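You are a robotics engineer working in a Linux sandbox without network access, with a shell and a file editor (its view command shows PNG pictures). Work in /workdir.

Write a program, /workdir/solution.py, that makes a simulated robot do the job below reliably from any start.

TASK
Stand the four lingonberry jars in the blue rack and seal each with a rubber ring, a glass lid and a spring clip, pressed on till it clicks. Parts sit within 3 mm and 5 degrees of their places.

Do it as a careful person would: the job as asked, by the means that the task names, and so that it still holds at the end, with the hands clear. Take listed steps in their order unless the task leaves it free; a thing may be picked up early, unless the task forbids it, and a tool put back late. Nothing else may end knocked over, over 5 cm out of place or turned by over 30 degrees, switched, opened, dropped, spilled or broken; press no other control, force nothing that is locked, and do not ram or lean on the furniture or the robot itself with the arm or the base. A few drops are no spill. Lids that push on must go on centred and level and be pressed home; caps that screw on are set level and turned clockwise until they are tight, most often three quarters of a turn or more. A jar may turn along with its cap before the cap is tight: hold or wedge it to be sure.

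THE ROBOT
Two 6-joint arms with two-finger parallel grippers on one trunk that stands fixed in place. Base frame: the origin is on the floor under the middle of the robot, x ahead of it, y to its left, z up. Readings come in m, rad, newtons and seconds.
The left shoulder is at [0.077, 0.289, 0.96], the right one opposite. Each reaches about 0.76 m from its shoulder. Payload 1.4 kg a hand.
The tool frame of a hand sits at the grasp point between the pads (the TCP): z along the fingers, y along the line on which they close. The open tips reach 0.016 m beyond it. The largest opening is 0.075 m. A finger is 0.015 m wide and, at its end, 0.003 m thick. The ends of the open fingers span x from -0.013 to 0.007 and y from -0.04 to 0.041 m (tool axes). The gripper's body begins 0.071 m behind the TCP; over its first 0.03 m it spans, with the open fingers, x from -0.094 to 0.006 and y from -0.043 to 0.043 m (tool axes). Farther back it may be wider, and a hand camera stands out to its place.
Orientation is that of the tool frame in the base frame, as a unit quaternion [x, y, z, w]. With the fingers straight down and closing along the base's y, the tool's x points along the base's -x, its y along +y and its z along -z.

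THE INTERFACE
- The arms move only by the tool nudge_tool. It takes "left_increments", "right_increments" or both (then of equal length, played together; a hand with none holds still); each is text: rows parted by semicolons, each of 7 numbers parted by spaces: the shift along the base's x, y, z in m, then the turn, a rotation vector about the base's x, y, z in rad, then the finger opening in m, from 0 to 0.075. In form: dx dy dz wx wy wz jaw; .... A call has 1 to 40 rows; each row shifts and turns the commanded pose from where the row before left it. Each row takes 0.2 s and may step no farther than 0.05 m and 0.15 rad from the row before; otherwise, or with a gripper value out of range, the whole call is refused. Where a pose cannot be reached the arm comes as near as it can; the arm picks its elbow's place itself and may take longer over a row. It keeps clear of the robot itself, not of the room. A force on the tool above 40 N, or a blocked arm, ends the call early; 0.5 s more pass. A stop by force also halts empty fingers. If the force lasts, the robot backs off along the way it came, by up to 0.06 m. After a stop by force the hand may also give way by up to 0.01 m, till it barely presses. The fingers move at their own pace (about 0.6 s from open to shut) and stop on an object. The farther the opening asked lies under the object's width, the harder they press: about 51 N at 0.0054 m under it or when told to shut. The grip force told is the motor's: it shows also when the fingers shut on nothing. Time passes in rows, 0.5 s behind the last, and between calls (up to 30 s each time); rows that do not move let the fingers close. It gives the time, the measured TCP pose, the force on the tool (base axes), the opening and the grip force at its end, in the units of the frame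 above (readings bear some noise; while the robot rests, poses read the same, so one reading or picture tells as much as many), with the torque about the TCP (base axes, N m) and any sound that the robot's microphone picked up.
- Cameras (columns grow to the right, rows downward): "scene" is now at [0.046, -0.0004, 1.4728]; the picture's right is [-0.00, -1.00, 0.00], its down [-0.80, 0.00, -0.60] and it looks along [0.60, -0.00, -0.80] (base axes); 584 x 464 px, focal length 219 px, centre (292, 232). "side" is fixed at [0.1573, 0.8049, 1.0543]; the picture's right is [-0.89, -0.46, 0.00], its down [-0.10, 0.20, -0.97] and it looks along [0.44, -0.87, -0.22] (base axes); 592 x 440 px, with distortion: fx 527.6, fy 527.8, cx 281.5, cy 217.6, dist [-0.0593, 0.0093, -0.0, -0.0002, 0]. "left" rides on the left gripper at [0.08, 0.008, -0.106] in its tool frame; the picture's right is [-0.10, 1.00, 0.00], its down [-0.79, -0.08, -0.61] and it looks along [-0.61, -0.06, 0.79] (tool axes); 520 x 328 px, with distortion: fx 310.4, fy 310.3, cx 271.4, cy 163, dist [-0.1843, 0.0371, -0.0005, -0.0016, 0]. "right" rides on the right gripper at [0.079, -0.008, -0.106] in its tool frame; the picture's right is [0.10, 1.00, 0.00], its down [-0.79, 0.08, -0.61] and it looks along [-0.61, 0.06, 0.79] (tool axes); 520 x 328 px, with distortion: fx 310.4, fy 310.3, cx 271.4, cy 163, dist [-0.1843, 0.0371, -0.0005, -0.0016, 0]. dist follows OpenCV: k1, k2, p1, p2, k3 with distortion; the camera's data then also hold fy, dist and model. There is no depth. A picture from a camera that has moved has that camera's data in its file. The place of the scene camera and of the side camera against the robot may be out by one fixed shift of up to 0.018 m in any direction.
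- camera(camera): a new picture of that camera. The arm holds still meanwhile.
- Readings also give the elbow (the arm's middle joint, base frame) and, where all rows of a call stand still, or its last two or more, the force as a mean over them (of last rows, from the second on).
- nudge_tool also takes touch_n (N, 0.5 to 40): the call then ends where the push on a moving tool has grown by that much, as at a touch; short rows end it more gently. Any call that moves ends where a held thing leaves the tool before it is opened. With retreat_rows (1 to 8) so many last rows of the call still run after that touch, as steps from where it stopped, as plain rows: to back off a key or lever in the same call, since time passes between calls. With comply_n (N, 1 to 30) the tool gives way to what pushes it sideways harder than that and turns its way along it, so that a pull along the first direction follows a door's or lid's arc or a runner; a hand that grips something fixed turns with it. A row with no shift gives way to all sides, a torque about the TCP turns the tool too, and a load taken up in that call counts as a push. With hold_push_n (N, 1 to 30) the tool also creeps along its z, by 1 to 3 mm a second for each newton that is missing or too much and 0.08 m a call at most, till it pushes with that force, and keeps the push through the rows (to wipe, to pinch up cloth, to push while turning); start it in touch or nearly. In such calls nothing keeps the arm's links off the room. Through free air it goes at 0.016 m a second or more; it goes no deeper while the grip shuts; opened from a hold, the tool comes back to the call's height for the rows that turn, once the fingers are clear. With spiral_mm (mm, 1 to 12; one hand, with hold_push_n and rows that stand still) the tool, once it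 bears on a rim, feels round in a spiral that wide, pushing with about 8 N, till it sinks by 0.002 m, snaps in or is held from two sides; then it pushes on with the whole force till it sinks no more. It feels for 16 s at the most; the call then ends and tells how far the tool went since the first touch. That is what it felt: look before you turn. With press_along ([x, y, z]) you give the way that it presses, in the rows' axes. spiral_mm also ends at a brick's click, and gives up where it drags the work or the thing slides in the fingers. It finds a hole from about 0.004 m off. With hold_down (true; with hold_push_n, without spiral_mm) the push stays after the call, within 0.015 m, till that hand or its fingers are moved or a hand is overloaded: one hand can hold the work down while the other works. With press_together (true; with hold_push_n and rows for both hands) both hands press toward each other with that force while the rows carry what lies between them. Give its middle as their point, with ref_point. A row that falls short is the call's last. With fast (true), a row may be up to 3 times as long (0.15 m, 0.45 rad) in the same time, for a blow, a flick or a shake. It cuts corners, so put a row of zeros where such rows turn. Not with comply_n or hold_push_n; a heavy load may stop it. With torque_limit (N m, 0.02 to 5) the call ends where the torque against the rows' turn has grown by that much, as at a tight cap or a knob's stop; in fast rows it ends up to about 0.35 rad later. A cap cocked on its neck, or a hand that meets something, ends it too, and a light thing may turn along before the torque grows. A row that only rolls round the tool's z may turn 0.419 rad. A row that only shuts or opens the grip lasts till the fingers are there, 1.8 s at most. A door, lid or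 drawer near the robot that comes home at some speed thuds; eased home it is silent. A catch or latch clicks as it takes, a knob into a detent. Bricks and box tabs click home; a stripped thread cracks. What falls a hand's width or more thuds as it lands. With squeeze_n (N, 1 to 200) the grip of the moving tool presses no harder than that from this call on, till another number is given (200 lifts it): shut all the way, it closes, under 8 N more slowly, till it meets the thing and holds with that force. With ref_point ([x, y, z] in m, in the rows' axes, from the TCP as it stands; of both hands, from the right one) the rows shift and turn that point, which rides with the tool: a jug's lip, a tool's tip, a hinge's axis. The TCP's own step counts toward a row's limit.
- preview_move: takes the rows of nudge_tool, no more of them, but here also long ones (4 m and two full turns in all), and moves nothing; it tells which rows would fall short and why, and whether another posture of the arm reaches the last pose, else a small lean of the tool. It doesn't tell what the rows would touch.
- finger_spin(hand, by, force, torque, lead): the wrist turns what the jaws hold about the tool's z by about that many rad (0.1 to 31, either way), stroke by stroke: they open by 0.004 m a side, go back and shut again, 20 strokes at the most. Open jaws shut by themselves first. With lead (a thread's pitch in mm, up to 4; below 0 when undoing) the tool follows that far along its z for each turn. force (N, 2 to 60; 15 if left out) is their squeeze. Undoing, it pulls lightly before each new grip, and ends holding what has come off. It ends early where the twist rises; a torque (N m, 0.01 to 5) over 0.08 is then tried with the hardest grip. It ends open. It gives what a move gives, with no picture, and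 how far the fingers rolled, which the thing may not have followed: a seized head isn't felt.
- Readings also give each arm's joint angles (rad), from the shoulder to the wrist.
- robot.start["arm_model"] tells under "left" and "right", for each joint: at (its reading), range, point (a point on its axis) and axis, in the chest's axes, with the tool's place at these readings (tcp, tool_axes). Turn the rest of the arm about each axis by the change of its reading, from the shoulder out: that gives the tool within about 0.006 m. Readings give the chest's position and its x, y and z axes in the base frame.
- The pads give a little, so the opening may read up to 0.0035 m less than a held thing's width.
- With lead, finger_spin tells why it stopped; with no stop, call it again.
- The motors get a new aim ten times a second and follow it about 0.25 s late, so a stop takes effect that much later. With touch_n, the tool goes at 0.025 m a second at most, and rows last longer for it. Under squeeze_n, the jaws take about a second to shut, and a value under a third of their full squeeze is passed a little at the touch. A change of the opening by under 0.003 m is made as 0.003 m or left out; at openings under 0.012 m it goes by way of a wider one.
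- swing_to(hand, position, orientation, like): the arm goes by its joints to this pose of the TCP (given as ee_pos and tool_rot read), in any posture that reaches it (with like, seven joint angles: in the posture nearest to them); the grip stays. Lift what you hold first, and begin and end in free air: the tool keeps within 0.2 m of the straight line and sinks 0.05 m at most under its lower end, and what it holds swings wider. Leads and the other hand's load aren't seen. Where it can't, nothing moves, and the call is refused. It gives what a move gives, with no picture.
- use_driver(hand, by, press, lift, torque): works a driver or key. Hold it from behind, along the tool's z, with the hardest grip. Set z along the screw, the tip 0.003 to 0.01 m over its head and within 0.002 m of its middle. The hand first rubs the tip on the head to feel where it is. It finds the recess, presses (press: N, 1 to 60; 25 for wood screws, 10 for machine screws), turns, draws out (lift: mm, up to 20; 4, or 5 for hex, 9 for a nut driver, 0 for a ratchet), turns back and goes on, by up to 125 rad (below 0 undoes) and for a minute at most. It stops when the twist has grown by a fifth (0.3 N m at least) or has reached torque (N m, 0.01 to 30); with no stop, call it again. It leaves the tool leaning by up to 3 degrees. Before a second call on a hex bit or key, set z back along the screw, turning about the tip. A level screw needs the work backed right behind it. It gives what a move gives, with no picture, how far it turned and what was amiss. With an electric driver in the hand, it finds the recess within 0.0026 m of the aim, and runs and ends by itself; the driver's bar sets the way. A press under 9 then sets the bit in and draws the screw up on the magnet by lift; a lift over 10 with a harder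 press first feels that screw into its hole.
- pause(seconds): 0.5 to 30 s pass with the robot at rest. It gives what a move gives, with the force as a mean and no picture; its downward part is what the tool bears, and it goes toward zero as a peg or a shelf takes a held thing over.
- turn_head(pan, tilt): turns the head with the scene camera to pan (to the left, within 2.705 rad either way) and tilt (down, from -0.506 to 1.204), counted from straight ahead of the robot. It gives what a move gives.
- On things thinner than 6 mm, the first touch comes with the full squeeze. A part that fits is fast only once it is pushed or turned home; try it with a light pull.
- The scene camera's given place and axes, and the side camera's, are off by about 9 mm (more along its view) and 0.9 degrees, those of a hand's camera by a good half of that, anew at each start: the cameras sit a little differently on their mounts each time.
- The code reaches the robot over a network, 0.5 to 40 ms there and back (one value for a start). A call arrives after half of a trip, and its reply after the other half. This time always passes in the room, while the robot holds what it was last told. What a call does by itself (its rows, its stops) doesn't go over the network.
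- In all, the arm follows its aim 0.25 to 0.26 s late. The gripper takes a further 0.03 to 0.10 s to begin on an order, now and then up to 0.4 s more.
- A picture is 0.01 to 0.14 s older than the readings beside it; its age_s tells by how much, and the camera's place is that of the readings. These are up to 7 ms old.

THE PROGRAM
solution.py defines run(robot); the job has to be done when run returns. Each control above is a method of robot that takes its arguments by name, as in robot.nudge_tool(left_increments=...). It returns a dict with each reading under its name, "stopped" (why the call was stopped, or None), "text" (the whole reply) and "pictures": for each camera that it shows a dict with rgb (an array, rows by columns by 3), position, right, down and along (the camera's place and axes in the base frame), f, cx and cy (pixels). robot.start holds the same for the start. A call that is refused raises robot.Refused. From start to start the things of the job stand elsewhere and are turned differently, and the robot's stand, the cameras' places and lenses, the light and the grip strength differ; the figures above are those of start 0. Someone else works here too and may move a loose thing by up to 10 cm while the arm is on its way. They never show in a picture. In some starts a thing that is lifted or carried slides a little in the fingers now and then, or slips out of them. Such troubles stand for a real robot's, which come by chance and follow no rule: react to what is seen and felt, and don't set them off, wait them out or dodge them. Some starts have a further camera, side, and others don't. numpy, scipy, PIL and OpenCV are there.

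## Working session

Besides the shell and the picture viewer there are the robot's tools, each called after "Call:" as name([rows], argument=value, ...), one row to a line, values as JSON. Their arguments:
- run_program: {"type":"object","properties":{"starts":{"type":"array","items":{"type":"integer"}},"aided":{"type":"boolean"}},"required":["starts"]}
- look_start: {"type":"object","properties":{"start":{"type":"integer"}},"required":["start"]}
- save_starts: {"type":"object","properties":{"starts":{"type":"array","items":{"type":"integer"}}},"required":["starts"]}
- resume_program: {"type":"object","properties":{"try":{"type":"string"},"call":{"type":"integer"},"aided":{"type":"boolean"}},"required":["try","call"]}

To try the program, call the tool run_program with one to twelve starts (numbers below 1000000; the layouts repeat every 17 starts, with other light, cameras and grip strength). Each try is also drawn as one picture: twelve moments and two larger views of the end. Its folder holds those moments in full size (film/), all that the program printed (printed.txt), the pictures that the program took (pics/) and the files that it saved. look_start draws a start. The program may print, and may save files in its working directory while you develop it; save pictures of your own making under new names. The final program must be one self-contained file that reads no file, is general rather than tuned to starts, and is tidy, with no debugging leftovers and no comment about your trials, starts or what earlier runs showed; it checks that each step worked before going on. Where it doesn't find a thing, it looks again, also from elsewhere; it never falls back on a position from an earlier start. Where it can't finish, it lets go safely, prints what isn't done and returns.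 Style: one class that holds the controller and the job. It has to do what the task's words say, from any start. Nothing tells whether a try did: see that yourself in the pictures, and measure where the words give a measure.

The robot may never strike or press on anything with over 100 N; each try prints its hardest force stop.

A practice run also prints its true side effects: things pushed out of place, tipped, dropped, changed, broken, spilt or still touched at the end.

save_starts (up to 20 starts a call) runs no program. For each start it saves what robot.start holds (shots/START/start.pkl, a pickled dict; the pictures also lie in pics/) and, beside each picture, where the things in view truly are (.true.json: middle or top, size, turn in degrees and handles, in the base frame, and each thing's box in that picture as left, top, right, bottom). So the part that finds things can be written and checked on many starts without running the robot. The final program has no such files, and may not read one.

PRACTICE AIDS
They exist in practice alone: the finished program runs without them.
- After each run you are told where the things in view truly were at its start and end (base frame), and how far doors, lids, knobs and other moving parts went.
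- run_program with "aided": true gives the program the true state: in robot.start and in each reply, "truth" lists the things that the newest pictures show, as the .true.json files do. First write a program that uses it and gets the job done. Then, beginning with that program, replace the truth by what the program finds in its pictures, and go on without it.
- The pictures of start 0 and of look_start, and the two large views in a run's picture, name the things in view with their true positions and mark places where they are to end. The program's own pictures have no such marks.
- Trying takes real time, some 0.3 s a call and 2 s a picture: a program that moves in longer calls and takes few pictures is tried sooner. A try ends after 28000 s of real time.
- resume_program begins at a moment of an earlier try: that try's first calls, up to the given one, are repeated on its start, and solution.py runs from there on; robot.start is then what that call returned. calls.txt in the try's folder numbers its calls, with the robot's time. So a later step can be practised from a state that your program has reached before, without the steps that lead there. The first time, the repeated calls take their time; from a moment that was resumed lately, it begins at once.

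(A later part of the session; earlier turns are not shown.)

```bash
cd /workdir && cat src/d_plan.py src/d_take.py
```

```text
    # ------------------------------------------------------------ planning

    def pose_cost(self, arm, position, frame, obstacles, opening):
        """How awkward a tool pose is: near the arm's limits, near other things, or near the card behind the rack."""
        slack = min(self.slack(arm, position, frame), self.slack(arm, position + UP * 0.025, frame))
        if slack < 0:
            return np.inf
        cramp = max(0.02 - self.room(arm, position, frame, obstacles, opening), 0)
        tips = position + np.vstack([points[5:8] for points in finger_points(opening)]) @ frame.T
        body = position + HAND @ frame.T
        behind = np.max(body[:, 0] - 0.2 * (body[:, 2] - TABLE)) - max(self.rack.position[0] + 0.14, position[0] + 0.03)
        return (max(1 - slack / 0.2, 0) ** 2 + (cramp / 0.01) ** 2 + 100 * max(cramp - 0.018, 0) / 0.01
                + (max(TABLE - 0.004 - tips[:, 2].min(), 0) / 0.002) ** 2 + (max(behind, 0) / 0.03) ** 2)

    def best_yaw(self, arm, place, pose_at, obstacles, opening, dislike=lambda yaw: 0):
        """The least cost of the pose `pose_at(yaw)` near this place, and its yaw."""
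        best = (np.inf, 0.0)
        if apart(place, shoulder(arm.side)) < 0.72:
            for offset in sorted(np.arange(-120, 121, 15) * DEG, key=abs):
                yaw = bearing(arm.side, place) + offset
                cost = 0.5 * offset ** 2 + dislike(yaw)
                if cost < best[0]:
                    best = min(best, (cost + self.pose_cost(arm, *pose_at(yaw), obstacles, opening), yaw))
        return best

    def take_pose(self, thing, yaw, lean, side):
        """The grasp on a part. A ring that is stuck on its peg is taken as it will hang once it has been loosened."""
        position, frame = hanging(peg_of(thing), -side * across(yaw)) if is_stuck(thing) else (thing.position, thing.frame)
        return grasp_pose(PARTS[thing.kind].tips, position, frame[:, 2], yaw, lean, side)

    def take_options(self, arm, thing):
        """For each way to hold a part, the cost and the yaw of the best grasp. Yaws already tried cost more."""
        if is_lying(thing):
            return [(self.lying_grasp(arm, thing)[0], 0.0)] * len(LEANS)

        def dislike(yaw, side):
            cost = sum(max(np.cos(2 * (yaw - old)), 0) for old in thing.tried)
            if side and not is_level(thing.frame) and not is_stuck(thing):
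                below_top = 1 + side * across(yaw) @ unit(flat(thing.frame[:, 2]))
                cost += 8 * below_top ** 2 + 100 * (below_top > 0.55)
            return cost

        obstacles = self.obstacles(thing, *self.beneath(thing))
        return [self.best_yaw(arm, thing.position, lambda yaw: self.take_pose(thing, yaw, lean, side), obstacles,
                              PARTS[thing.kind].approach, lambda yaw: dislike(yaw, side))
                for side, lean in product(PARTS[thing.kind].sides, LEANS)]

    def beneath(self, thing):
        return [other for other in self.fitted() if apart(other.position, thing.position) < 0.03]

    def in_the_way(self, kind, well):
        return [thing for thing in self.loose(kind) if apart(middle_of(thing), self.seat(well, kind)) < 0.06]

    def put_options(self, arm, kind, well):
        part, seat = PARTS[kind], self.seat(well, kind)
        obstacles = self.obstacles(*well.stack, *self.in_the_way(kind, well))
        return [self.best_yaw(arm, seat, lambda yaw: grasp_pose(part.tips, seat, UP, yaw, lean, side), obstacles, part.approach)
                for side, lean in product(part.sides, LEANS)]

    def best_move(self, arm, thing, well, takes, puts):
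        blocked = any(other is not thing for other in self.in_the_way(thing.kind, well))
        moves = [Record(arm=arm, thing=thing, well=well, yaw=take[1], lean=lean, side=side,
                        cost=min(take[0] + put[0] + ((lean - 8 * DEG) / (20 * DEG)) ** 2 + 1e4 * blocked, 1e4))
                 for take, put, (side, lean) in zip(takes, puts, product(PARTS[thing.kind].sides, LEANS))]
        return min(moves, key=lambda move: move.cost)

    def next_move(self, kind, wells):
        """Shares the loose parts of a kind out among these wells, and gives the move that should come first."""
        things = sorted(self.loose(kind), key=lambda thing: 0.05 * len(thing.tried) - thing.score - self.on_rack(thing.position))
        things = things[:len(wells)]
        puts = [[self.put_options(arm, kind, well) for arm in self.arms] for well in wells]
        moves = []
        for thing in things:
            takes = [self.take_options(arm, thing) for arm in self.arms]
            moves.append([min((self.best_move(arm, thing, well, *options) for arm, *options in zip(self.arms, takes, put)),
                              key=lambda move: move.cost) for well, put in zip(wells, puts)])
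        shares = [[row[i] for row, i in zip(moves, order)] for order in permutations(range(len(wells)), len(things))]
        share = [move for move in min(shares, key=lambda share: sum(move.cost for move in share)) if move.cost < AWKWARD]
        return min(share, default=None, key=lambda move: 2 * move.arm.parked + 0.3 * move.cost + 0.4 * len(move.thing.tried)
                   + 5 * is_lying(move.thing) - 8 * apart(self.seat(move.well, kind), shoulder(move.arm.side)))

    def lying_grasp(self, arm, jar):
        """The cost and the pose of the best grasp across the flange of a jar that lies on its side. As the jar swings
        up, the flange creeps toward the fingertips and the jar's foot, so it is taken as deep as the table allows."""
        axis, obstacles, best = jar.frame[:, 2], self.obstacles(jar), (np.inf, None)
        options = [((lean / (25 * DEG)) ** 2 + (roll / (15 * DEG)) ** 2 + (skew / (8 * DEG)) ** 2,
                    turn(axis * roll) @ hand_frame(np.arctan2(axis[1], axis[0]) + way + skew, lean))
                   for way in (0, np.pi) for skew in np.array([-16, -8, 0, 8, 16]) * DEG
                   for lean in np.arange(-30, 46, 7.5) * DEG for roll in np.arange(-30, 31, 6) * DEG]
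        for cost, frame in sorted(options, key=lambda option: option[0]):
            if cost < best[0]:
                position = top_of(jar) - flat(axis) * 0.004 - frame @ PIVOT
                lowest = tips_height(position, frame) - abs(frame[2, 1]) * OPEN / 2
                shallow = max(top_of(jar)[2] - 0.026 - lowest, 0) / -frame[2, 2]
                pose = position - frame[:, 2] * shallow, frame
                cost += (shallow / 0.005) ** 2 + self.pose_cost(arm, *pose, obstacles, OPEN)
                best = min(best, (cost, pose), key=lambda option: option[0])
        return best

    def free_place(self, arm):
        """The cost, place and yaw for standing the load on the table within easy reach. The table is known to be even
        where the load or a jar has been; other places may lie across a board's edge, and cost more."""
        origin, obstacles = middle_of(arm.load.thing), self.obstacles()
        nearer = [origin + turn(UP * bearing(arm.side, origin)) @ (-back, aside, 0)
                  for back, aside in product(np.arange(0, 0.25, 0.04), (-0.08, -0.04, 0, 0.04, 0.08))]
        options = [(np.inf, None, 0.0)]
        for place, doubt in [(place, 0) for place in [origin] + self.vacated] + [
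                (place, 3 + 5 * apart(place, origin)) for place in nearer
                if min(origin[0], 0.38) <= place[0] <= origin[0] and abs(place[1]) <= max(abs(origin[1]), 0.45)]:
            if np.all(np.linalg.norm(obstacles[:, :2] - place[:2], axis=1) - obstacles[:, 2] > 0.04):
                place = flat(place) + UP * BOARD
                cost, yaw = self.put_cost(arm, place, obstacles)
                options.append((cost + doubt + (max(apart(place, shoulder(arm.side)) - 0.5, 0) / 0.05) ** 2, place, yaw))
        return min(options, key=lambda option: option[0])

    def pinch_pose(self, arms, place, tips, along, obstacles):
        """The best arm and pose for a pinch across something round, as nearly as may be along this direction."""
        options = []
        for arm, lean in product(arms, LEANS):
            cost, yaw = self.best_yaw(arm, place, lambda yaw: grasp_pose(tips, place, UP, yaw, lean), obstacles, OPEN,
                                      lambda yaw: 8 * (1 - (across(yaw) @ along) ** 2))
            options.append((cost + (lean / (20 * DEG)) ** 2 + arm.parked, arm, *grasp_pose(tips, place, UP, yaw, lean)))
        cost, arm, position, frame = min(options, key=lambda option: option[0])
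        if cost > AWKWARD:
            raise RuntimeError("there is no good way to pinch the ring")
        return arm, position, frame

    def put_pose(self, arm, seat, yaw):
        """The tool pose that holds the load level on this seat."""
        frame = turn(UP * yaw) @ FINGERS_DOWN @ tilt_to(-arm.load.frame[:, 2]).T
        return seat - frame @ arm.load.position, frame

    def put_cost(self, arm, seat, obstacles):
        """The least cost of holding the load level on this seat, and the yaw for it."""
        return self.best_yaw(arm, seat, lambda yaw: self.put_pose(arm, seat, yaw), obstacles, PARTS[arm.load.thing.kind].approach)

    # ------------------------------------------------------------ taking a part

    def plan_again(self, move):
        """Plans the grasp for where the part is now known to be, and gives its pose."""
        arm, thing = move.arm, move.thing
        if is_lying(thing):
            cost, pose = self.lying_grasp(arm, thing)
        else:
            best = self.best_move(arm, thing, move.well, self.take_options(arm, thing), self.put_options(arm, thing.kind, move.well))
            move.yaw, move.lean, move.side = best.yaw, best.lean, best.side
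            cost, pose = best.cost, self.take_pose(thing, move.yaw, move.lean, move.side)
        if cost > AWKWARD and is_on_peg(thing) and not is_stuck(thing):
            thing.missed = True
            return self.plan_again(move)
        if cost > AWKWARD:
            raise RuntimeError(f"there is no good way to take the {thing.kind}")
        return pose

    def look_over(self, arm, thing, pose):
        """Looks at a loose part from just over a grasp or, failing that, from above."""
        arm.jaw = OPEN
        if is_lying(thing) or not self.sight_again(arm, self.look_near(arm, *pose, points_of(thing)), thing, 0.02):
            if not self.look_for(arm, thing):
                raise RuntimeError(f"the {thing.kind} is not where it was")

    def close_look(self, move):
        """Looks at the part until the picture and the planned grasp agree. Gives the grasp's pose."""
        thing, pose = move.thing, self.plan_again(move)
        for _ in range(3):
            self.look_over(move.arm, thing, pose)
            earlier, pose = pose, self.plan_again(move)
            if is_stuck(thing) or (np.linalg.norm(pose[0] - earlier[0]) < 0.02
                                   and np.linalg.norm(turn_between(earlier[1], pose[1])) < 22 * DEG):
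                break
        return pose

    def reach_over(self, arm, position, frame, opening, depth):
        """Brings the hand to a pose but for this much along the fingers."""
        arm.jaw = opening
        over = self.raised(arm, (position - frame[:, 2] * depth, frame), 0)[0]
        if np.linalg.norm(turn_between(arm.aim[1], frame)) > 5 * DEG or apart(arm.aim[0], over) > 0.03:
            self.check(arm, self.travel(arm, *self.raised(arm, (over - frame[:, 2] * 0.015, frame), 0)))
        self.steady(arm, over, frame, 0.002)

    def reach_in(self, arm, position):
        """Brings the fingers round something, first sideways and then along their own length."""
        start, along = arm.aim[0], arm.aim[1][:, 2]
        over = position + along * ((start - position) @ along)
        if np.linalg.norm(over - start) > 0.002:
            self.glide(arm, over, fade=FADE[-2:])
        self.check(arm, self.glide(arm, position, fade=FADE[2:]))
        if np.linalg.norm(self.pose(arm)[0] - position) > 0.0145:
            raise RuntimeError("something is in the fingers' way")

    def aim_again(self, arm, thing):
        """Looks at a part from just over the grasp. Gives how far it lies from where it was thought to be, or None."""
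        view = self.picture(arm)
        _, position, frame = slide_over(view, OUTLINE[thing.kind], [(thing.position, thing.frame)], 0.012)[0]
        found = fit_part([view], thing.kind, position, frame, [0.005, 0.005, 0.0005, 0.01, 0.01, 0.05])
        if found.score < PARTS[thing.kind].shown or not has_colour(view, found):
            return None
        shift = flat(top_of(found) - top_of(thing))
        thing.position = thing.position + shift
        return shift

    def pinch_lightly(self, arm):
        """Closes the fingers on a ring till they press with a few newtons."""
        opening = RING_PINCH
        for _ in range(4):
            self.grip(arm, opening + 0.0035)
            self.grip(arm, opening)
            force = self.reading[arm.name + "_grasp_force"]
            if 0.7 < force < 6.5:
                break
            if force < 30:
                opening += 0.0002 * np.sign(force - 3)

    def loosen(self, move):
        """Lifts a ring off its seat and leaves it hanging aslant on the peg, so that a finger gets inside it.
        The ring is rigid round the peg and soft above it, and only a light pinch gets it from one to the other."""
        def pinch():
            along = low if tilt_of(ring.frame) < HANG - 10 * DEG else unit(flat(ring.frame[:, 2]))
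            return self.pinch_pose([arm], peg_of(ring), -0.012, along, self.obstacles(ring))[1:]

        arm, ring, low = move.arm, move.thing, -move.side * across(move.yaw)
        position, frame = pinch()
        self.look_over(arm, ring, (position + UP * 0.012, frame))
        if not is_stuck(ring):
            return
        position, frame = pinch()
        low = frame[:, 1] * np.sign(frame[:, 1] @ (low - 3 * flat(ring.frame[:, 2])))
        self.reach_over(arm, position, frame, OPEN, 0.024)
        self.reach_in(arm, position)
        self.pinch_lightly(arm)
        self.slide(arm, UP * 0.012, 0.0021)
        self.slide(arm, UP * (position[2] + 0.021 - arm.aim[0][2]), 0.003)
        self.slide(arm, low * HANG_SHIFT, 0.0031)
        self.grip(arm, OPEN)
        self.slide(arm, UP * 0.015)
        (ring.position, ring.frame), ring.missed = hanging(peg_of(ring), low), False

    def take(self, move):
        """Picks a part up. A jar that lies on its side is only stood up."""
        arm, thing, part = move.arm, move.thing, PARTS[move.thing.kind]
        self.make_way(arm)
        for _ in range(4):
            if is_stuck(thing):
                self.loosen(move)
            position, frame = self.close_look(move)
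            if not is_stuck(thing):
                break
        thing.tried.append(move.yaw)
        if is_stuck(thing):
            raise RuntimeError("the ring doesn't come off its seat")
        self.reach_over(arm, position, frame, part.approach, part.hover + 0.01)
        shift = self.aim_again(arm, thing)
        if shift is None and len(thing.tried) % 2:
            raise RuntimeError(f"the {thing.kind} is not where it was")
        thing.missed = True
        self.reach_in(arm, position if shift is None else position + shift)
        position, frame = self.pose(arm)
        offset = (thing.position - position) @ frame
        self.grip(arm, 0, 5 if is_lying(thing) else part.force)
        arm.load = Record(thing=thing, position=offset * (1, abs(move.side), 1), frame=frame.T @ thing.frame,
                          grasp=(position, frame))
        self.check(arm)
        if thing.kind == "clip":
            self.grip(arm, 0)
        if is_lying(thing):
            self.rise(arm, 0.08, 0.007)
            return self.stand_up(arm)
        self.rise(arm, 0.05, 0.02)
        self.see_load(arm, self.picture(arm), 0, 42 if thing.kind == "jar" else 10)
        thing.missed = False
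        if thing.kind == "jar" and is_level(thing.frame):
            self.vacated.append(thing.position)

    def see_load(self, arm, view, margin=0.05, swing=10):
        """Finds how the load lies in the hand. It stays between the pads, but may have slid there, and swung by so
        many degrees. A new pose has to fit the picture better than the known one by a margin."""
        def rating(found):
            aside = 0 if kind == "ring" else max(abs(top_of(found)[1]) - 0.002, 0)
            return found.score - min(10 * np.linalg.norm(top_of(found) - top_of(known)), 0.1) - 20 * aside

        load, kind = arm.load, arm.load.thing.kind
        self.check(arm)
        tool, tool_frame = view.tool
        rolls, outline = np.array(PARTS[kind].rolls) * DEG, held_jar_outline if kind == "jar" else OUTLINE[kind]
        spread = [0.004, 0.003, 0.004, rolls.max() / 3, 0.1, 0.05] if rolls.any() else [0.004, 0.001, 0.004, 0.02, 0.1, 0.05]
        pitches = np.linspace(-swing, swing, 2 * (swing // 7) + 1) * DEG
        turns = [turn(Y * pitch) @ turn(X * roll) for pitch, roll in product(pitches, rolls)]
        pivot = top_of(changed(load, kind=kind)) if kind == "jar" else PAD
        poses = [(tool + tool_frame @ (pivot + each @ (load.position - pivot)) - UP * drop, tool_frame @ each @ load.frame)
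                 for each, drop in product(turns, (0, 0.005, 0.01))]
        in_hand = changed(view, origin=arm.mount[0], axes=arm.mount[1])
        options = [fit_part([in_hand], kind, (position - tool) @ tool_frame, tool_frame.T @ frame, spread, outline)
                   for _, position, frame in slide_over(view, outline, poses, 0.008)[:2 + 2 * len(rolls)]]
        options.append(fit_part([in_hand], kind, load.position, load.frame, spread, outline))
        known = fit_part([in_hand], kind, load.position, load.frame, [1e-5] * 6, outline)
        found = max(options, key=rating)
        if found.score > max(0.6 * PARTS[kind].sure, known.score + margin * (3 if kind == "ring" else 1)):
            load.position, load.frame = found.position, found.frame
        return changed(found, known=known.score)

    def stand_up(self, arm):
        """A jar that is held lightly by its flange swings until friction stops it, some way off upright. Turning the
        hand on beyond that sets how it hangs in the hand; then a firm grip keeps it so. It is stood on the table, which
        forgives more tilt than a well does, to be taken from there like the others."""
        jar = arm.load.thing
        for turns in range(4):
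            self.see_load(arm, self.picture(arm), 0, 112)
            held_at = np.arctan2(-arm.load.frame[0, 2], -arm.load.frame[2, 2])
            if turns == 3 or (-15 * DEG < held_at < 40 * DEG and self.free_place(arm)[0] < 8):
                break
            position, frame = self.pose(arm)
            lag = abs(np.arcsin(frame @ arm.load.frame[:, 2] @ unit(np.cross(frame[:, 1], UP))))
            wound = np.clip(20 * DEG - lag * np.sign(held_at - 20 * DEG), -35 * DEG, 50 * DEG)
            position = flat(shoulder(arm.side)) + 0.4 * unit(flat(position - shoulder(arm.side))) + UP * 0.91
            poses = [(position, hand_frame(bearing(arm.side, position), lean)) for lean in np.linspace(wound, 15 * DEG, 10)]
            self.check(arm, self.travel(arm, *max(poses, key=lambda pose: min(self.slack(arm, *pose), 0))))
        self.grip(arm, 0, PARTS["jar"].force)
        self.see_load(arm, self.picture(arm), 0, 42)
        cost, place, yaw = self.free_place(arm)
        if cost > AWKWARD:
            raise RuntimeError("there is no place to stand the jar on")
        self.set_down(arm, *self.put_pose(arm, place, yaw))
        jar.tried = []
```

```bash
cd /workdir && cat src/d_zput.py src/d_zzjob.py
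```

```text
    # ------------------------------------------------------------ putting a part in its place

    def sight_seat(self, arm, view, well):
        """Where the load's seat is as seen in this picture, or None."""
        kind = arm.load.thing.kind
        if kind != "jar":
            jar = self.sight_jar(arm, view, well)
            return jar and jar.position + UP * (PARTS[kind].seat - PARTS["jar"].seat)
        rack = self.sight_rack(arm, view)
        if rack:
            self.move_rack(rack.position, rack.frame)
        return rack and rack.position + rack.frame @ well.place + UP * (PARTS["jar"].seat - PLATE)

    def find_seat(self, arm, well):
        """Looks at a well from near the pose that puts the load there. Gives the seat and the yaw for that pose."""
        kind = arm.load.thing.kind
        for _ in range(3):
            self.make_way(arm)
            seat = self.seat(well, kind)
            cost, yaw = self.put_cost(arm, seat, self.obstacles(*well.stack))
            if cost > AWKWARD:
                raise RuntimeError(f"the {kind} can't be brought to its place as it lies in the hand")
            position, frame = self.put_pose(arm, seat, yaw)
            if kind == "jar":
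                rims = [self.seat(each, kind) + circle(8, RIM_OUTER, 0.01) for each in self.wells + [well] if not each.stack]
                lean = min(angle_between(-UP, frame[:, 2]), 10 * DEG)
                view = self.look_near(arm, position + UP * 0.03, hand_frame(yaw, lean), np.vstack(rims))
            else:
                view = self.look_near(arm, position, frame, flat(seat) + cylinder(0.029, 0.77, 0.82))
            self.see_load(arm, view)
            seat = self.sight_seat(arm, view, well)
            if seat is not None:
                return seat, yaw
            self.find_rack_again()
        raise RuntimeError(f"the place for the {kind} can't be seen")

    def lower(self, arm, position, frame, seat):
        """Brings the load down from over its seat, and tells whether it got there. Fingertips that reach below the load
        stop it that much higher. A ring is held just over the jar's neck, where the inner finger would land."""
        part = PARTS[arm.load.thing.kind]
        overhang = max(seat[2] - tips_height(position, frame), 0)
        if arm.load.thing.kind == "ring":
            self.steady(arm, position + UP * (NECK_TOP - part.seat + overhang + 0.002), frame, 0.0007)
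            return True
        self.steady(arm, position + UP * (part.hover - 0.008), frame)
        self.check(arm, self.glide(arm, position - UP * 0.005, step=0.004, fade=FADE[-2:]))
        return self.pose(arm)[0][2] - position[2] < max(part.caught, overhang + 0.003)

    def put(self, arm, well):
        """Sets the load on its seat and lets go. Where it is caught on the way down, it is lifted and tried a little
        to one side."""
        def seated():
            pose = self.put_pose(arm, seat, yaw)
            if self.room(arm, *pose, self.obstacles(*well.stack), part.approach) < -0.004:
                raise RuntimeError(f"the {thing.kind} has turned too far in the hand")
            return pose

        thing, part = arm.load.thing, PARTS[arm.load.thing.kind]
        self.heard = ""
        seat, yaw = self.find_seat(arm, well)
        position, frame = seated()
        self.check(arm, self.travel(arm, *self.raised(arm, (position, frame), position[2] + part.hover + 0.015)))
        for aside in (0 * X, 0 * X, X, -X, Y, -Y):
            self.steady(arm, position + UP * part.hover, frame, 0.002)
            view = self.picture(arm)
            self.see_load(arm, view)
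            seen = self.sight_seat(arm, view, well)
            if seen is not None and apart(seen, seat) < 0.007:
                seat = seen
            position, frame = seated()
            if self.lower(arm, position + turn(UP * yaw) @ aside * 0.6 * min(part.caught, 0.007), frame, seat):
                break
            self.check(arm, self.slide(arm, UP * (position[2] + part.hover - arm.aim[0][2])))
        else:
            raise RuntimeError(f"the {thing.kind} doesn't go down onto its seat")
        if thing.kind == "clip":
            self.press(arm)
        thing.position, thing.frame = seat, levelled(self.pose(arm)[1] @ arm.load.frame)
        self.let_go(arm, part.approach)
        thing.clicked = "snap" in self.heard

    def press(self, arm):
        """Pushes straight down, harder and harder, until the clip clicks."""
        for force in range(6, 46, 4):
            q = self.joints(arm)
            goal, shake = q + arm.bias - force * pad_moves(arm.side, q)[:, 2] / STIFFNESS, dither(arm.side, q)
            if "snap" in self.heard or not self.send(arm, [goal + shake, goal - shake, goal]):
                break
        self.send(arm, [self.joints(arm) + arm.bias])
        arm.aim = self.pose(arm)

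    def let_go(self, arm, opening):
        """Opens the hand and draws it back."""
        arm.load = None
        self.grip(arm, opening)
        arm.aim = self.pose(arm)
        back = unit(UP - arm.aim[1][:, 2])
        self.slide(arm, self.raised(arm, (arm.aim[0] + back * 0.03, arm.aim[1]), 0)[0] - arm.aim[0], 0.012)
        arm.jaw = OPEN

    def set_down(self, arm, position, frame):
        """Lowers the hand from over this pose, step by step, till the table bears the load, and lets go."""
        thing = arm.load.thing
        self.check(arm, self.travel(arm, *self.raised(arm, (position, frame), position[2] + 0.04)))
        self.steady(arm, position + UP * 0.02, frame, 0.002)
        for height in np.arange(0.008, -0.025, -0.005):
            done = self.glide(arm, position + UP * height, fade=FADE[-2:])
            if not done or self.pose(arm)[0][2] > position[2] + height + 0.004:
                break
        position, frame = self.pose(arm)
        thing.position, thing.frame = position + frame @ arm.load.position, frame @ arm.load.frame
        self.let_go(arm, PARTS[thing.kind].approach)

    def put_back(self, arm):
        """Sets the load down where it came from: level if the arm can do that, or else as the hand stood when it took it."""
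        self.make_way(arm)
        thing = arm.load.thing
        place = flat(middle_of(thing)) + UP * (BOARD if is_lying(thing) else thing.position[2])
        cost, yaw = self.put_cost(arm, place, self.obstacles(thing, *self.beneath(thing)))
        position, frame = self.put_pose(arm, place, yaw) if cost < AWKWARD else arm.load.grasp
        lowest = ((arm.load.position + BODY[thing.kind] @ arm.load.frame.T) @ frame[2]).min()
        self.set_down(arm, flat(position) + UP * (place[2] - lowest), frame)

    def centre(self, well, thing):
        """A ring or lid that has come down on the jar's neck drops round it when it is pinched together with the flange.
        The fingers go down clear of both. Gives the arm that did it."""
        place, low = self.seat(well, "ring"), flat(thing.frame[:, 2])
        arm, position, frame = self.pinch_pose(self.arms, place, -0.007, unit(low), self.obstacles(thing, *well.stack))
        self.make_way(arm)
        self.reach_over(arm, position, frame, OPEN, 0.042)
        view = self.picture(arm)
        found = locate(view, thing.kind, seated_poses(thing.kind, self.seat(well, thing.kind)), 0.02)
        jar = self.sight_jar(arm, self.masked(arm, view, [found]) if thing.kind == "lid" else view, well)
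        middle = jar.position if jar else found.position
        position = position + flat(middle - place)
        self.reach_in(arm, position + flat(found.position - middle) / 2)
        self.glide(arm, position, fade=FADE[-2:])
        self.grip(arm, 0, 10)
        self.let_go(arm, OPEN)
        return arm

    # ------------------------------------------------------------ the job

    def examine(self, arm, view, well, thing):
        """Finds how a part lies on its well, and gives "seated", "crooked" or "missing"."""
        kind, seat = thing.kind, self.seat(well, thing.kind)
        if kind == "jar":
            jar = self.sight_jar(arm, view, well)
            return "seated" if jar and has_colour(view, jar) else "missing"
        view = self.toward(arm, view, seat)
        found = locate(view, kind, seated_poses(kind, seat), 0.02)
        if found.score < PARTS[kind].shown or not has_colour(view, found):
            return "missing"
        self.update(thing, found)
        tilt = tilt_of(found.frame)
        if kind == "lid":
            lid = at_rest([view], changed(found, frame=np.eye(3)), [seat[2]])
            jar = self.sight_jar(arm, self.masked(arm, view, [lid]), well)
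            off = flat(lid.position - jar.position) if jar else np.zeros(3)
            thing.frame = found.frame if tilt > 13 * DEG else tilt_to(unit(UP + off))
            return "seated" if tilt < 13 * DEG and np.linalg.norm(off) < 0.0035 else "crooked"
        return "seated" if (thing.clicked if kind == "clip" else tilt < 5 * DEG) else "crooked"

    def inspect(self, arm, well, thing):
        """Checks a part that has come down on a well, and centres a crooked ring or lid. If it then sits right, it counts
        as fitted."""
        for pinches in range(5):
            state = "missing"
            if self.on_rack(arm.aim[0]):
                view = self.look_near(arm, arm.aim[0] + 0.03 * arm.aim[1][:, 2], arm.aim[1], points_of(thing))
                state = self.examine(arm, view, well, thing)
            if state == "missing":
                self.find_rack_again()
                view = self.look_at(arm, self.seat(well, "ring"), 0.23, 0, -10 * DEG, 0.9)
                state = self.examine(arm, view, well, thing) if view else state
            if state != "crooked" or thing.kind == "clip" or pinches == 4:
                break
            arm = self.centre(well, thing)
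        if state == "seated":
            thing.well, thing.position = well, self.seat(well, thing.kind)
            well.stack.append(thing)
            self.things = self.fitted() + [other for other in self.things if not other.well and not self.all_fitted(other.kind)]
        if state == "missing":
            thing.position, thing.frame = self.seat(well, thing.kind), np.eye(3)
            self.lose(thing)

    def recover(self, arm):
        """Frees the hand after a move that went wrong. A part that has slipped out is looked for under the hand."""
        if self.holds(arm) and self.attempt(self.put_back, arm):
            return
        load, place = arm.load, flat(self.pose(arm)[0])
        self.let_go(arm, PARTS[load.thing.kind].approach if load else arm.jaw)
        if load and apart(place, load.grasp[0]) > 0.04:
            load.thing.position, load.thing.frame = place + UP * BOARD, np.eye(3)
            if not self.on_rack(place):
                self.look_for(arm, load.thing)

    def attempt(self, step, *arguments):
        """Runs a step, and tells whether it went through."""
        try:
            step(*arguments)
            return True
        except (RuntimeError, self.robot.Refused) as trouble:
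            self.report(trouble)
            return False

    def fit_one(self, move):
        """Brings one part to its well. A part that stays on another part is checked where it lies. Where a well keeps
        refusing its part, what is already on it is checked again."""
        arm, thing, well = move.arm, move.thing, move.well
        taken = self.attempt(self.take, move)
        carried = taken and bool(arm.load)
        if not taken or (carried and not self.attempt(self.put, arm, well)):
            well.failures += carried and self.holds(arm)
            self.attempt(self.recover, arm)
        under = [each for each in self.wells if len(each.stack) == len(well.stack) and thing.position[2] > PLATE + 0.045
                 and apart(thing.position, self.seat(each, thing.kind)) < 0.025]
        if under or (carried and self.on_rack(thing.position)):
            self.attempt(self.inspect, arm, (under + [well])[0], thing)
        elif well.failures >= 2 and well.stack:
            below = well.stack.pop()
            below.well, well.failures = None, 0
            self.attempt(self.inspect, arm, well, below)

    def report(self, text):
        print(text)

    def prepare(self):
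        """Finds the rack, calibrates both arms on it, and looks over the table."""
        for arm in self.arms:
            self.park(arm)
        self.spot_rack()
        for arm in self.arms:
            self.learn_arm(arm)
            self.expect(self.rack.position + Y * 0.33 * arm.side, 0.2)
        self.search(PARTS, 12)

    def fit_all(self, level, kind):
        """Gives each well that is ready for it a part of this kind."""
        self.stage, searches = kind, 2
        for _ in range(16):
            wells = [well for well in self.wells if len(well.stack) == level]
            if not wells:
                return
            self.search([kind], 4 * (len(wells) == len(self.wells)))
            move = self.next_move(kind, wells)
            if move:
                self.fit_one(move)
            elif searches:
                searches -= 1
                self.look_again(kind)
            else:
                return

    def work(self):
        """Fits all jars, then all rings, lids and clips. A second round makes up for what the first one had to leave."""
        self.prepare()
        for level, kind in 2 * list(enumerate(PARTS)):
            self.fit_all(level, kind)

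    def finish(self):
        """Leaves the hands empty and clear, and tells what isn't done."""
        for arm in self.arms:
            if arm.load:
                self.attempt(self.recover, arm)
            self.attempt(self.park, arm)
        for number, well in enumerate(self.wells, 1):
            lacking = list(PARTS)[len(well.stack):]
            self.report(f"Well {number}: " + (f"not done, it lacks {', '.join(lacking)}" if lacking else "jar sealed"))


def run(robot):
    preserver = Preserver(robot)
    try:
        preserver.attempt(preserver.work)
    finally:
        preserver.finish()
```

```bash
cd /workdir && cat src/b_vis.py src/d_find.py
```

```text
# ---------------------------------------------------------------- finding things

def blue_disc(view, near, within):
    """The middle of the blue patch that best matches the rack's plate, or None. Cameras differ in how blue it shows."""
    tones, options = blueness(cv2.GaussianBlur(view.rgb, (0, 0), 1)), []
    for least in (0.2, 0.1, 0.0, -0.1):
        blue = cv2.morphologyEx(((tones > least) & (view.hidden == 0)).astype(np.uint8), cv2.MORPH_OPEN, np.ones((3, 3)))
        for pixels in blobs(cv2.morphologyEx(blue, cv2.MORPH_CLOSE, np.ones((5, 5))), 400):
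            rim = on_level(view, cv2.convexHull(pixels.astype(np.int32))[:, 0], PLATE)[:, :2].astype(np.float32)
            middle, radius = cv2.minEnclosingCircle(rim / MM)
            middle = np.r_[np.array(middle) * MM, PLATE]
            mismatch = abs(radius * MM / PLATE_RADIUS - 1) + abs(cv2.contourArea(rim) / (np.pi * PLATE_RADIUS ** 2) - 1)
            if apart(middle, near) < within and mismatch < 0.7 and np.median(tones[pixels[:, 1], pixels[:, 0]]) > 0.15:
                options.append((mismatch + apart(middle, near), middle))
    return min(options, key=lambda option: option[0])[1] if options else None


def find_rack(view, near):
    """The full pose of the empty rack in a picture whose own pose is still rough, or None."""
    middle = blue_disc(view, near, 0.15)
    if middle is None:
        return None
    plate = align([view], plate_outline, middle, np.eye(3), [0.02] * 3 + [0.05, 0.05, 0.001], (20, 12, 8, 5))
    rims = np.vstack([well + circle(24, (RIM_INNER + RIM_OUTER) / 2, RIM_HEIGHT) for well in well_places()])
    blurred = blueness(cv2.GaussianBlur(view.rgb, (0, 0), 2))
    frames = [plate.frame @ turn(UP * yaw) for yaw in np.arange(-45, 45, 3) * DEG]
    frame = min(frames, key=lambda frame: sample(blurred, project(view, plate.position + rims @ frame.T)).mean())
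    found = align([view], lambda eye: rack_outline(eye, blueness), plate.position, frame, [0.02] * 3 + [0.1] * 3,
                  (10, 7, 5, 3, 2, 2))
    return found if found.fit > 0.55 and found.seen > 150 else None


def edge_field(view):
    """For each pixel, the direction of its edge as a doubled angle, scaled from 0 (no edge) to 1 (a clear one)."""
    if not hasattr(view, "field"):
        levels = np.log(view.rgb + 15)
        grey = levels.mean(2, keepdims=True)
        bands = np.dstack([cv2.GaussianBlur(grey, (0, 0), 0.8), 2 * cv2.GaussianBlur(levels - grey, (0, 0), 1.1)])
        across, down = cv2.Sobel(bands, -1, 1, 0), cv2.Sobel(bands, -1, 0, 1)
        power = (across ** 2 + down ** 2).sum(2)
        field = np.dstack([(across ** 2 - down ** 2).sum(2), 2 * (across * down).sum(2)])
        view.field = field / (power + 3 * np.median(power[view.hidden == 0]) + 1e-4)[..., None]
    return view.field * (view.hidden == 0)[..., None]


def template(view, outline, position, frame):
    """A body's outline in a picture: its pixels, and what the edge field should be there."""
    curves = outline((view.origin - position) @ frame)
    points, tangents = np.vstack([curve[0] for curve in curves]), np.vstack([curve[1] for curve in curves])
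    pixels = project(view, position + points @ frame.T)
    along = unit(project(view, position + (points + 1e-4 * unit(tangents)) @ frame.T) - pixels)
    return pixels, np.stack([along[:, 1] ** 2 - along[:, 0] ** 2, -2 * along[:, 0] * along[:, 1]], 1)


def agreement(views, outline, position, frame):
    """How well the pictures' edges run along a body's outline: about 0 by chance, 1 at best."""
    total, count = 0.0, 0.0
    for view in views:
        pixels, wanted = template(view, outline, position, frame)
        seen = in_sight(view, pixels)
        total += (sample(edge_field(view), pixels) * wanted)[seen].sum()
        count += seen.sum() + 0.3 * (~seen).sum()
    return total / count


def slide_over(view, outline, poses, radius):
    """Shifts the outline of each pose over the picture. Gives (agreement, position, frame) at its best shift, best first."""
    pad = 200
    field = cv2.copyMakeBorder(cv2.GaussianBlur(edge_field(view), (0, 0), 1), pad, pad, pad, pad, cv2.BORDER_CONSTANT)
    found = []
    for position, frame in poses:
        middle = position + frame[:, 2] * 0.02
        reach = int(min(radius * view.focal[0] / np.linalg.norm(middle - view.origin), 80)) + 1
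        pixels, wanted = template(view, outline, position, frame)
        scores = np.zeros((2 * reach + 1, 2 * reach + 1), np.float32)
        for (column, row), weights in zip(pixels.round().astype(int) + pad - reach, wanted.astype(np.float32)):
            patch = field[max(row, 0):row + len(scores), max(column, 0):column + len(scores)]
            if patch.shape[:2] == scores.shape:
                scores += patch @ weights
        shift = np.array(np.unravel_index(scores.argmax(), scores.shape))[::-1] - reach
        moved = on_level(view, project(view, middle) + shift, middle[2]) - middle
        found.append((scores.max() / len(pixels), position + moved, frame))
    return sorted(found, key=lambda option: -option[0])


def resting_poses(kind, place):
    """The ways in which a part may rest near this place: level, astride a board's edge, or on its side."""
    place = flat(place)
    if kind == "ring":
        return ([(place + UP * height, np.eye(3)) for height in (ON_PUCK, BOARD, TABLE)]
                + [(place + UP * ON_PUCK, turn(axis * tilt * DEG)) for tilt in (14, 30) for axis in circle(tilt // 2)])
    lean = {"jar": 14, "lid": 17, "clip": 12}[kind] * DEG
    stances = [(place + UP * height, np.eye(3)) for height in (BOARD, TABLE)]
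    stances += [(place + UP * (TABLE + 0.007), turn(axis * lean)) for axis in circle({"jar": 16, "lid": 8, "clip": 6}[kind])]
    if kind == "clip":
        return [(position, frame @ turn(UP * yaw)) for position, frame in stances for yaw in np.arange(0, 120, 10) * DEG]
    if kind == "jar":
        stances = [(place + UP * position[2] - flat(frame[:, 2]) * 0.06, frame) for position, frame in stances]
        stances += [(place + UP * (height + 0.027) - flat(axis) * 0.036, tilt_to(unit(axis + UP * 0.04)))
                    for axis in circle(72) for height in (TABLE, BOARD)]
    return stances


def seated_poses(kind, seat):
    """The ways in which a part may lie on a jar."""
    if kind == "clip":
        return [(seat + UP * rise, turn(UP * yaw)) for rise in (0, 0.008) for yaw in np.arange(0, 120, 10) * DEG]
    return [(seat, np.eye(3))] + [(seat + UP * 0.005, turn(axis * tilt * DEG)) for tilt in (12, 26) for axis in circle(tilt // 2)]


def tilt_of(frame):
    return angle_between(UP, frame[:, 2])


def is_level(frame):
    return tilt_of(frame) < 6 * DEG


def levelled(frame):
    return tilt_to(frame[:, 2]).T @ frame


def top_of(thing):
    return thing.position + thing.frame[:, 2] * PARTS[thing.kind].top


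def middle_of(thing):
    return thing.position + thing.frame @ BODY[thing.kind].mean(0) if is_lying(thing) else top_of(thing)


def is_lying(thing):
    return thing.kind == "jar" and thing.frame[2, 2] < 0.5


def is_on_peg(thing):
    return thing.kind == "ring" and bool(abs(thing.position[2] - ON_PUCK) < 0.008)


def is_stuck(thing):
    """Whether a ring sits on its peg so that no finger gets inside it."""
    return is_on_peg(thing) and (tilt_of(thing.frame) < HANG - 10 * DEG or thing.missed)


def peg_of(ring):
    return flat(ring.position) - flat(ring.frame[:, 2]) * HANG_SHIFT / np.sin(HANG) + UP * ON_PUCK


def hanging(peg, low):
    """The pose of a ring that hangs aslant on this peg, with its low side in this direction."""
    return peg + low * HANG_SHIFT, turn(np.cross(UP, low) * HANG)


def points_of(thing):
    return thing.position + BODY[thing.kind] @ thing.frame.T


def fit_part(views, kind, position, frame, spread, outline=None):
    """Aligns a part's outline and scores how well it fits."""
    outline = outline or OUTLINE[kind]
    found = align(views, outline, position, frame, spread, (4, 3, 2, 2))
    found.kind, found.score = kind, np.sqrt(max(agreement(views, outline, found.position, found.frame), 0) * found.fit)
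    return found


def squareness(view, jar):
    """How much redder a lying jar's outline is in the corners at its foot than in those at its neck."""
    aside = unit(np.cross(UP, (view.origin - jar.position) @ jar.frame)) * (FRUIT[0] + HEAP[0]) / 2
    corners = np.array([[sense * aside + UP * (height + rise) for sense in (-1, 1) for rise in (0, 0.002, 0.004)]
                        for height in (0.008, 0.06)])
    foot, neck = redness(sample(view.rgb, project(view, jar.position + corners @ jar.frame.T))).mean(1)
    return np.clip(foot - neck, -0.4, 0.4)


def locate_jar(view, poses, radius):
    """The best fit of a jar. Its outline says little of its slope, so each stance is fitted nearly as it is."""
    ranked = slide_over(view, jar_outline, poses, radius)
    options = []
    for least, most, count in ((0, 6, 2), (6, 60, 4), (60, 180, 8)):
        stances = [option[1:] for option in ranked if least * DEG <= tilt_of(option[2]) < most * DEG][:count]
        options += [fit_part([view], "jar", *stance, [0.005, 0.005, 0.003, 0.01, 0.01, 0.03]) for stance in stances]
    return max(options, key=lambda jar: jar.score + (0.2 * squareness(view, jar) - 0.05 if is_lying(jar) else 0.03 * is_level(jar.frame)))


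def locate(view, kind, poses, radius, tries=5):
    """The best fit of a part among these poses, each shifted by up to `radius`. A level one is preferred."""
    if kind == "jar":
        return locate_jar(view, poses, radius)
    ranked = slide_over(view, OUTLINE[kind], poses, radius)
    level = [option for option in ranked[tries:] if is_level(option[2])]
    options = [fit_part([view], kind, position, frame, [0.005] * 3 + [0.1] * 3) for _, position, frame in ranked[:tries] + level[:1]]
    return max(options, key=lambda found: found.score + 0.05 * is_level(found.frame)
               - 0.15 * (kind == "ring" and tilt_of(found.frame) > HANG + 5 * DEG))


def at_rest(views, found, heights):
    """Fits a level part again, knowing that it stands at one of these heights."""
    height = min(heights, key=lambda height: abs(height - found.position[2]))
    if not is_level(found.frame) or abs(height - found.position[2]) > 0.008:
        return found
    top, eye, rise = top_of(found), views[-1].origin, PARTS[found.kind].top
    position = eye + (top - eye) * (height + rise - eye[2]) / (top[2] - eye[2]) - UP * rise
    return fit_part(views, found.kind, position, levelled(found.frame), [0.005, 0.005, 0.0003, 0.003, 0.003, 0.1])


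def has_colour(view, found):
    """Whether a jar's fruit and a ring's wall show red, and a lid green, where the fit has them."""
    def red(points, percentile):
        pixels = project(view, found.position + points @ found.frame.T)
        values = redness(sample(view.rgb, pixels))[in_sight(view, pixels)]
        return np.percentile(values, percentile) if len(values) > 8 else np.nan

    on_jar = found.position[2] > PARTS["ring"].seat - 0.015
    if found.kind == "jar":
        return red(np.vstack([cylinder(0.012, 0.055, 0.066), circle(12, 0.012, 0.035)]), 85) > 0.42
    if found.kind == "ring":
        wall = red(circle(24, WALL, RING[2]), 30)
        return wall > 0.25 and (on_jar or wall > red(circle(24, 0.012, RING[2]), 50) + 0.2)
    most = 0.25 if on_jar else np.fmax(0.12, red(circle(24, 0.036), 50) - 0.08)
    return found.kind == "clip" or red(circle(24, 0.0255, LID[2]), 40) < most


def sureness(found):
    return found.score - PARTS[found.kind].sure


def is_credible(view, found):
    return sureness(found) > 0 and has_colour(view, found)


def from_above(view, height):
    """The picture as a map of the table at this height, 2 mm to a cell: the cells' places, colours, and which are seen."""
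    places = np.dstack([*np.meshgrid(np.arange(0.15, 0.8, 0.002), np.arange(-0.7, 0.7, 0.002), indexing="ij")])
    places = np.dstack([places, np.full(places.shape[:2], height)])
    pixels = project(view, places)
    offsets = places - view.origin
    facing = (unit(offsets) @ view.axes[:, 2] > 0.6) & (unit(offsets)[..., 2] < -0.55)
    return places, sample(view.rgb, pixels), in_sight(view, pixels) & facing


def well_shown(view):
    """Which places of the table a picture shows from above, near enough, and with room for a part round them."""
    offsets = SPOTS - view.origin
    whole = np.all([in_sight(view, project(view, SPOTS + shift)) for shift in circle(6, 0.03, 0.015)], 0)
    return whole & (unit(offsets)[..., 2] < -0.6) & (unit(offsets) @ view.axes[:, 2] > 0.65) & (np.linalg.norm(offsets, axis=2) < 0.52)


def band_mean(values, seen, inner, outer):
    """The mean of a map's seen cells between two distances, in mm, from each cell."""
    distance = 2 * np.hypot(*np.mgrid[-25:26, -25:26])
    band = ((distance >= inner) & (distance <= outer)).astype(np.float32)
    weight = cv2.filter2D(seen.astype(np.float32), -1, band)
    return cv2.filter2D((values * seen).astype(np.float32), -1, band) / np.maximum(weight, 1)


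def clip_likeness(colours, seen):
    """How well a map's edges form a clip's hub and three arms round each cell."""
    field = edge_field(Record(rgb=colours, hidden=(~seen).astype(np.uint8)))
    above = Record(origin=UP * 10, axes=np.array([Y, X, -UP]).T, focal=np.full(2, 5000.0), centre=np.full(2, 20.0),
                   lens=np.zeros(5))
    best = np.zeros(seen.shape, np.float32)
    for yaw in np.arange(0, 120, 10) * DEG:
        pixels, wanted = template(above, clip_outline, np.zeros(3), turn(UP * yaw))
        top = (np.abs(np.linalg.norm(pixels - 20, axis=1) - 9.5) < 4.3)
        kernel = np.zeros((41, 41, 2), np.float32)
        np.add.at(kernel, tuple(pixels[top].round().astype(int).T[::-1]), wanted[top] / top.sum())
        best = np.maximum(best, sum(cv2.filter2D(field[..., i], -1, kernel[..., i]) for i in (0, 1)))
    return best


def suspects(view, kind):
    """The places on the table that look most like a part of this kind."""
    places, colours, seen = from_above(view, {"jar": 0.795, "ring": 0.765, "lid": 0.757, "clip": 0.772}[kind])
    if not seen.any():
        return []
    red = np.clip(redness(colours), -0.15, 1.1)
    if kind == "jar":
        likeness = band_mean(red, seen, 0, 15) - band_mean(red, seen, 38, 50) - 0.25
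    elif kind == "ring":
        likeness = band_mean(red, seen, 22, 28) - np.maximum(band_mean(red, seen, 0, 17), band_mean(red, seen, 33, 39)) - 0.12
    elif kind == "lid":
        likeness = band_mean(red, seen, 32, 40) - band_mean(red, seen, 0, 26) - 0.02
        likeness *= band_mean(blueness(colours), seen, 0, 26) < 0.35
    else:
        likeness = clip_likeness(colours, seen) - 0.2
    likeness = likeness * seen
    peaks = (likeness > 0) & (likeness == cv2.dilate(likeness, np.ones((35, 35))))
    return list(places[peaks][np.argsort(-likeness[peaks])])

    # ------------------------------------------------------------ knowing where things are

    def loose(self, kind):
        return [thing for thing in self.things if thing.kind == kind and thing.well is None]

    def forget(self, thing):
        self.things = [other for other in self.things if other is not thing]

    def fitted(self):
        return [thing for well in self.wells for thing in well.stack]

    def all_fitted(self, kind):
        return sum(thing.kind == kind for thing in self.fitted()) == len(self.wells)

    def on_rack(self, place):
        return apart(place, self.rack.position) < PLATE_RADIUS + 0.01

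    def notice(self, arm, view):
        """Adds the loose parts that a picture shows to those already known. On the rack, where much looks like a part,
        only the kind that is being fitted is looked for."""
        view = self.masked(arm, view, self.fitted())
        self.unseen[well_shown(view)] *= 0.1
        for kind in ("ring", "lid", "jar", "clip"):
            if self.all_fitted(kind):
                continue
            for place in suspects(view, kind)[:8]:
                pixel = project(view, place)
                taken = [middle_of(thing) for thing in self.things if thing.kind != kind and sureness(thing) > 0.2]
                if (self.on_rack(place) and kind != self.stage) or any(
                        apart(on_level(view, pixel, middle[2]), middle) < 0.03 for middle in taken):
                    continue
                found = locate(view, kind, resting_poses(kind, place), 0.03 if kind == "jar" else 0.012, 4)
                if is_credible(view, found) and TABLE - 0.02 < found.position[2] < TABLE + 0.045:
                    if kind == "ring" and not self.on_rack(place):
                        found.position = on_level(view, project(view, found.position), ON_PUCK)
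                    self.remember(found)

    def remember(self, found):
        """Of two sightings in one place, the surer one stands."""
        same = [thing for thing in self.things
                if apart(middle_of(thing), middle_of(found)) < (0.045 if thing.kind == found.kind else 0.03)]
        if all(thing.well is None and sureness(found) > sureness(thing) for thing in same):
            for thing in same:
                self.forget(thing)
            self.things.append(changed(found, well=None, tried=[], missed=False, clicked=False))
            self.update(self.things[-1], found)

    def update(self, thing, found):
        thing.position, thing.frame, thing.score = found.position, found.frame, found.score
        if thing.kind == "ring":
            self.pegs = [peg for peg in self.pegs if apart(peg, thing.position) > 0.04] + [peg_of(thing)] * is_on_peg(thing)

    def sight_again(self, arm, view, thing, radius):
        """Fits a loose part near where it is known to be. Tells whether it is there."""
        view = self.toward(arm, view, thing.position)
        found = locate(view, thing.kind, [(thing.position, thing.frame)] + resting_poses(thing.kind, middle_of(thing)), radius)
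        if is_credible(view, found):
            self.update(thing, at_rest([view], found, (TABLE, BOARD, ON_PUCK) if thing.kind == "ring" else (TABLE, BOARD)))
        return is_credible(view, found)

    def expect(self, place, reach):
        """Marks the table round a place as worth searching."""
        self.unseen += np.exp(-(np.linalg.norm((SPOTS - place)[..., :2], axis=2) / reach) ** 2)

    def lose(self, thing):
        """Gives up a part's known place, and looks for it round there."""
        self.forget(thing)
        self.expect(middle_of(thing), 0.11)
        self.search([thing.kind], 3)

    def survey(self):
        """Looks at that part of the table where an unknown part is most likely to lie, each time from another side."""
        likely = cv2.GaussianBlur(self.unseen, (0, 0), 2, borderType=cv2.BORDER_CONSTANT)
        spot = SPOTS.reshape(-1, 3)[likely.argmax()]
        arm = min(self.arms, key=lambda arm: apart(spot, shoulder(arm.side)) + bool(arm.load))
        self.surveys += 1
        self.unseen[np.linalg.norm(SPOTS - spot, axis=2) < 0.08] *= 0.7
        target = np.maximum(spot - 0.03 * unit(flat(spot - shoulder(arm.side))), (0.25, -1, 0))
        view = self.look_at(arm, target, 0.36, (0, 15, -15)[self.surveys % 3] * DEG, -15 * DEG, 0.9)
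        if view:
            self.notice(arm, view)

    def look_for(self, arm, thing):
        """Looks at a loose part from above, and tells whether it is there. If not, the table round its place is searched."""
        view = self.look_at(arm, middle_of(thing), 0.25, 0, -10 * DEG)
        if view and self.sight_again(arm, view, thing, 0.025):
            return True
        self.lose(thing)
        return False

    def search(self, kinds, looks):
        """Looks round until there is a part of these kinds for each well, or this many pictures are taken."""
        for _ in range(looks):
            if any(sum(thing.kind == kind for thing in self.things) < len(self.wells) for kind in kinds):
                self.survey()

    def look_again(self, kind):
        """Checks the loose parts of a kind and whatever seems to stand in their way, and searches the whole table."""
        places = [middle_of(thing) for thing in self.loose(kind)]
        for thing in list(self.things):
            if thing.well is None and any(apart(middle_of(thing), place) < 0.1 for place in places):
                thing.missed = True
                self.look_for(min(self.arms, key=lambda arm: apart(thing.position, shoulder(arm.side))), thing)
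        self.expect(self.rack.position, 0.5)
        self.search([kind], 16)

    def seat(self, well, kind):
        return flat(self.rack.position + self.rack.frame @ well.place) + UP * PARTS[kind].seat

    def move_rack(self, position, frame):
        """Takes the rack, and what stands in it, to be at this pose."""
        self.rack.position, self.rack.frame = flat(position) + UP * PLATE, levelled(frame)
        for well in self.wells:
            for thing in well.stack:
                thing.position = self.seat(well, thing.kind)

    def sight_rack(self, arm, view):
        """Fits the rack near where it is known to stand, or gives None."""
        view = self.masked(arm, view, self.fitted())
        _, position, frame = slide_over(view, rack_outline, [(self.rack.position, self.rack.frame)], 0.015)[0]
        found = align([view], rack_outline, position, frame, UPRIGHT, (6, 4, 3, 2, 2))
        return found if found.fit > 0.6 and found.seen > 35 else None

    def sight_jar(self, arm, view, well):
        """Fits the jar in a well, with what is already on it, or gives None."""
        outline, seat = stack_outline(max(len(well.stack), 1)), self.seat(well, "jar")
        view = self.toward(arm, view, seat)
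        guess = slide_over(view, outline, [(seat, np.eye(3))], 0.02)[0][1]
        found = fit_part([view], "jar", guess, np.eye(3), [0.005, 0.005, 0.0005, 0.003, 0.003, 0.001], outline)
        return found if found.score > PARTS["jar"].shown + 5 * apart(found.position, seat) else None

    def whole_outline(self, eye):
        """The outline of the rack with whatever stands in it."""
        curves = rack_outline(eye)
        for well in self.wells:
            place = well.place + UP * (PARTS["jar"].seat - PLATE)
            if well.stack:
                curves += [(points + place, *rest) for points, *rest in stack_outline(len(well.stack))(eye - place)]
        return curves

    def sight_moved_rack(self, view):
        """Fits the rack and its jars anywhere near where they were, or gives None."""
        poses = [(self.rack.position + (x, y, 0), self.rack.frame @ turn(UP * yaw))
                 for x, y, yaw in product((-0.07, 0, 0.07), (-0.07, 0, 0.07), np.arange(-40, 41, 5) * DEG)]
        options = []
        for _, position, frame in slide_over(view, self.whole_outline, poses, 0.045)[:4]:
            poses = [(position, frame @ turn(UP * yaw)) for yaw in np.arange(-6, 7, 1.5) * DEG]
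            options.append(slide_over(view, self.whole_outline, poses, 0.012)[0])
        found = align([view], self.whole_outline, *max(options, key=lambda option: option[0])[1:], UPRIGHT, (4, 3, 2, 2))
        return found if agreement([view], self.whole_outline, found.position, found.frame) > 0.3 else None

    def find_rack_again(self):
        """Finds the rack anew, as it may have been moved. A free hand does the looking."""
        arm = min(self.arms, key=lambda arm: 2 * bool(arm.load) + arm.parked)
        for distance, yaw in ((0.38, 0), (0.42, 35), (0.42, -35)):
            view = self.look_at(arm, self.rack.position, distance, yaw * DEG, -10 * DEG, 0.94)
            found = view and self.sight_moved_rack(view)
            if found:
                self.move_rack(found.position, found.frame)
                return True
        return False
```

```bash
cd /workdir && cat harness.py | head -150; cat rs.sh; ls runs/063_start20 | head -20
```

```text
import os; os.environ['OMP_NUM_THREADS']=os.environ['OPENBLAS_NUM_THREADS']='1'
import sys; sys.path.insert(0,'/workdir')
from wrap import *
def run(robot): develop(robot,limit=34)
#!/bin/bash
# rs.sh run call limit [run call limit ...] : resume harness, checkpoint chosen by the start number
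D="{"; while [ $# -gt 0 ]; do D="$D'${1##*start}':('/workdir/runs/$1/ck/$2.pkl',$3),"; shift 3; done; D="$D}"
sed "s#develop(robot,limit=34)#develop(robot,*$D[os.getcwd().split('start')[-1]])#" harness.py > solution.py
calls.txt
ck
film
film.png
out.txt
pics
printed.txt
solution.py
views.pkl
```

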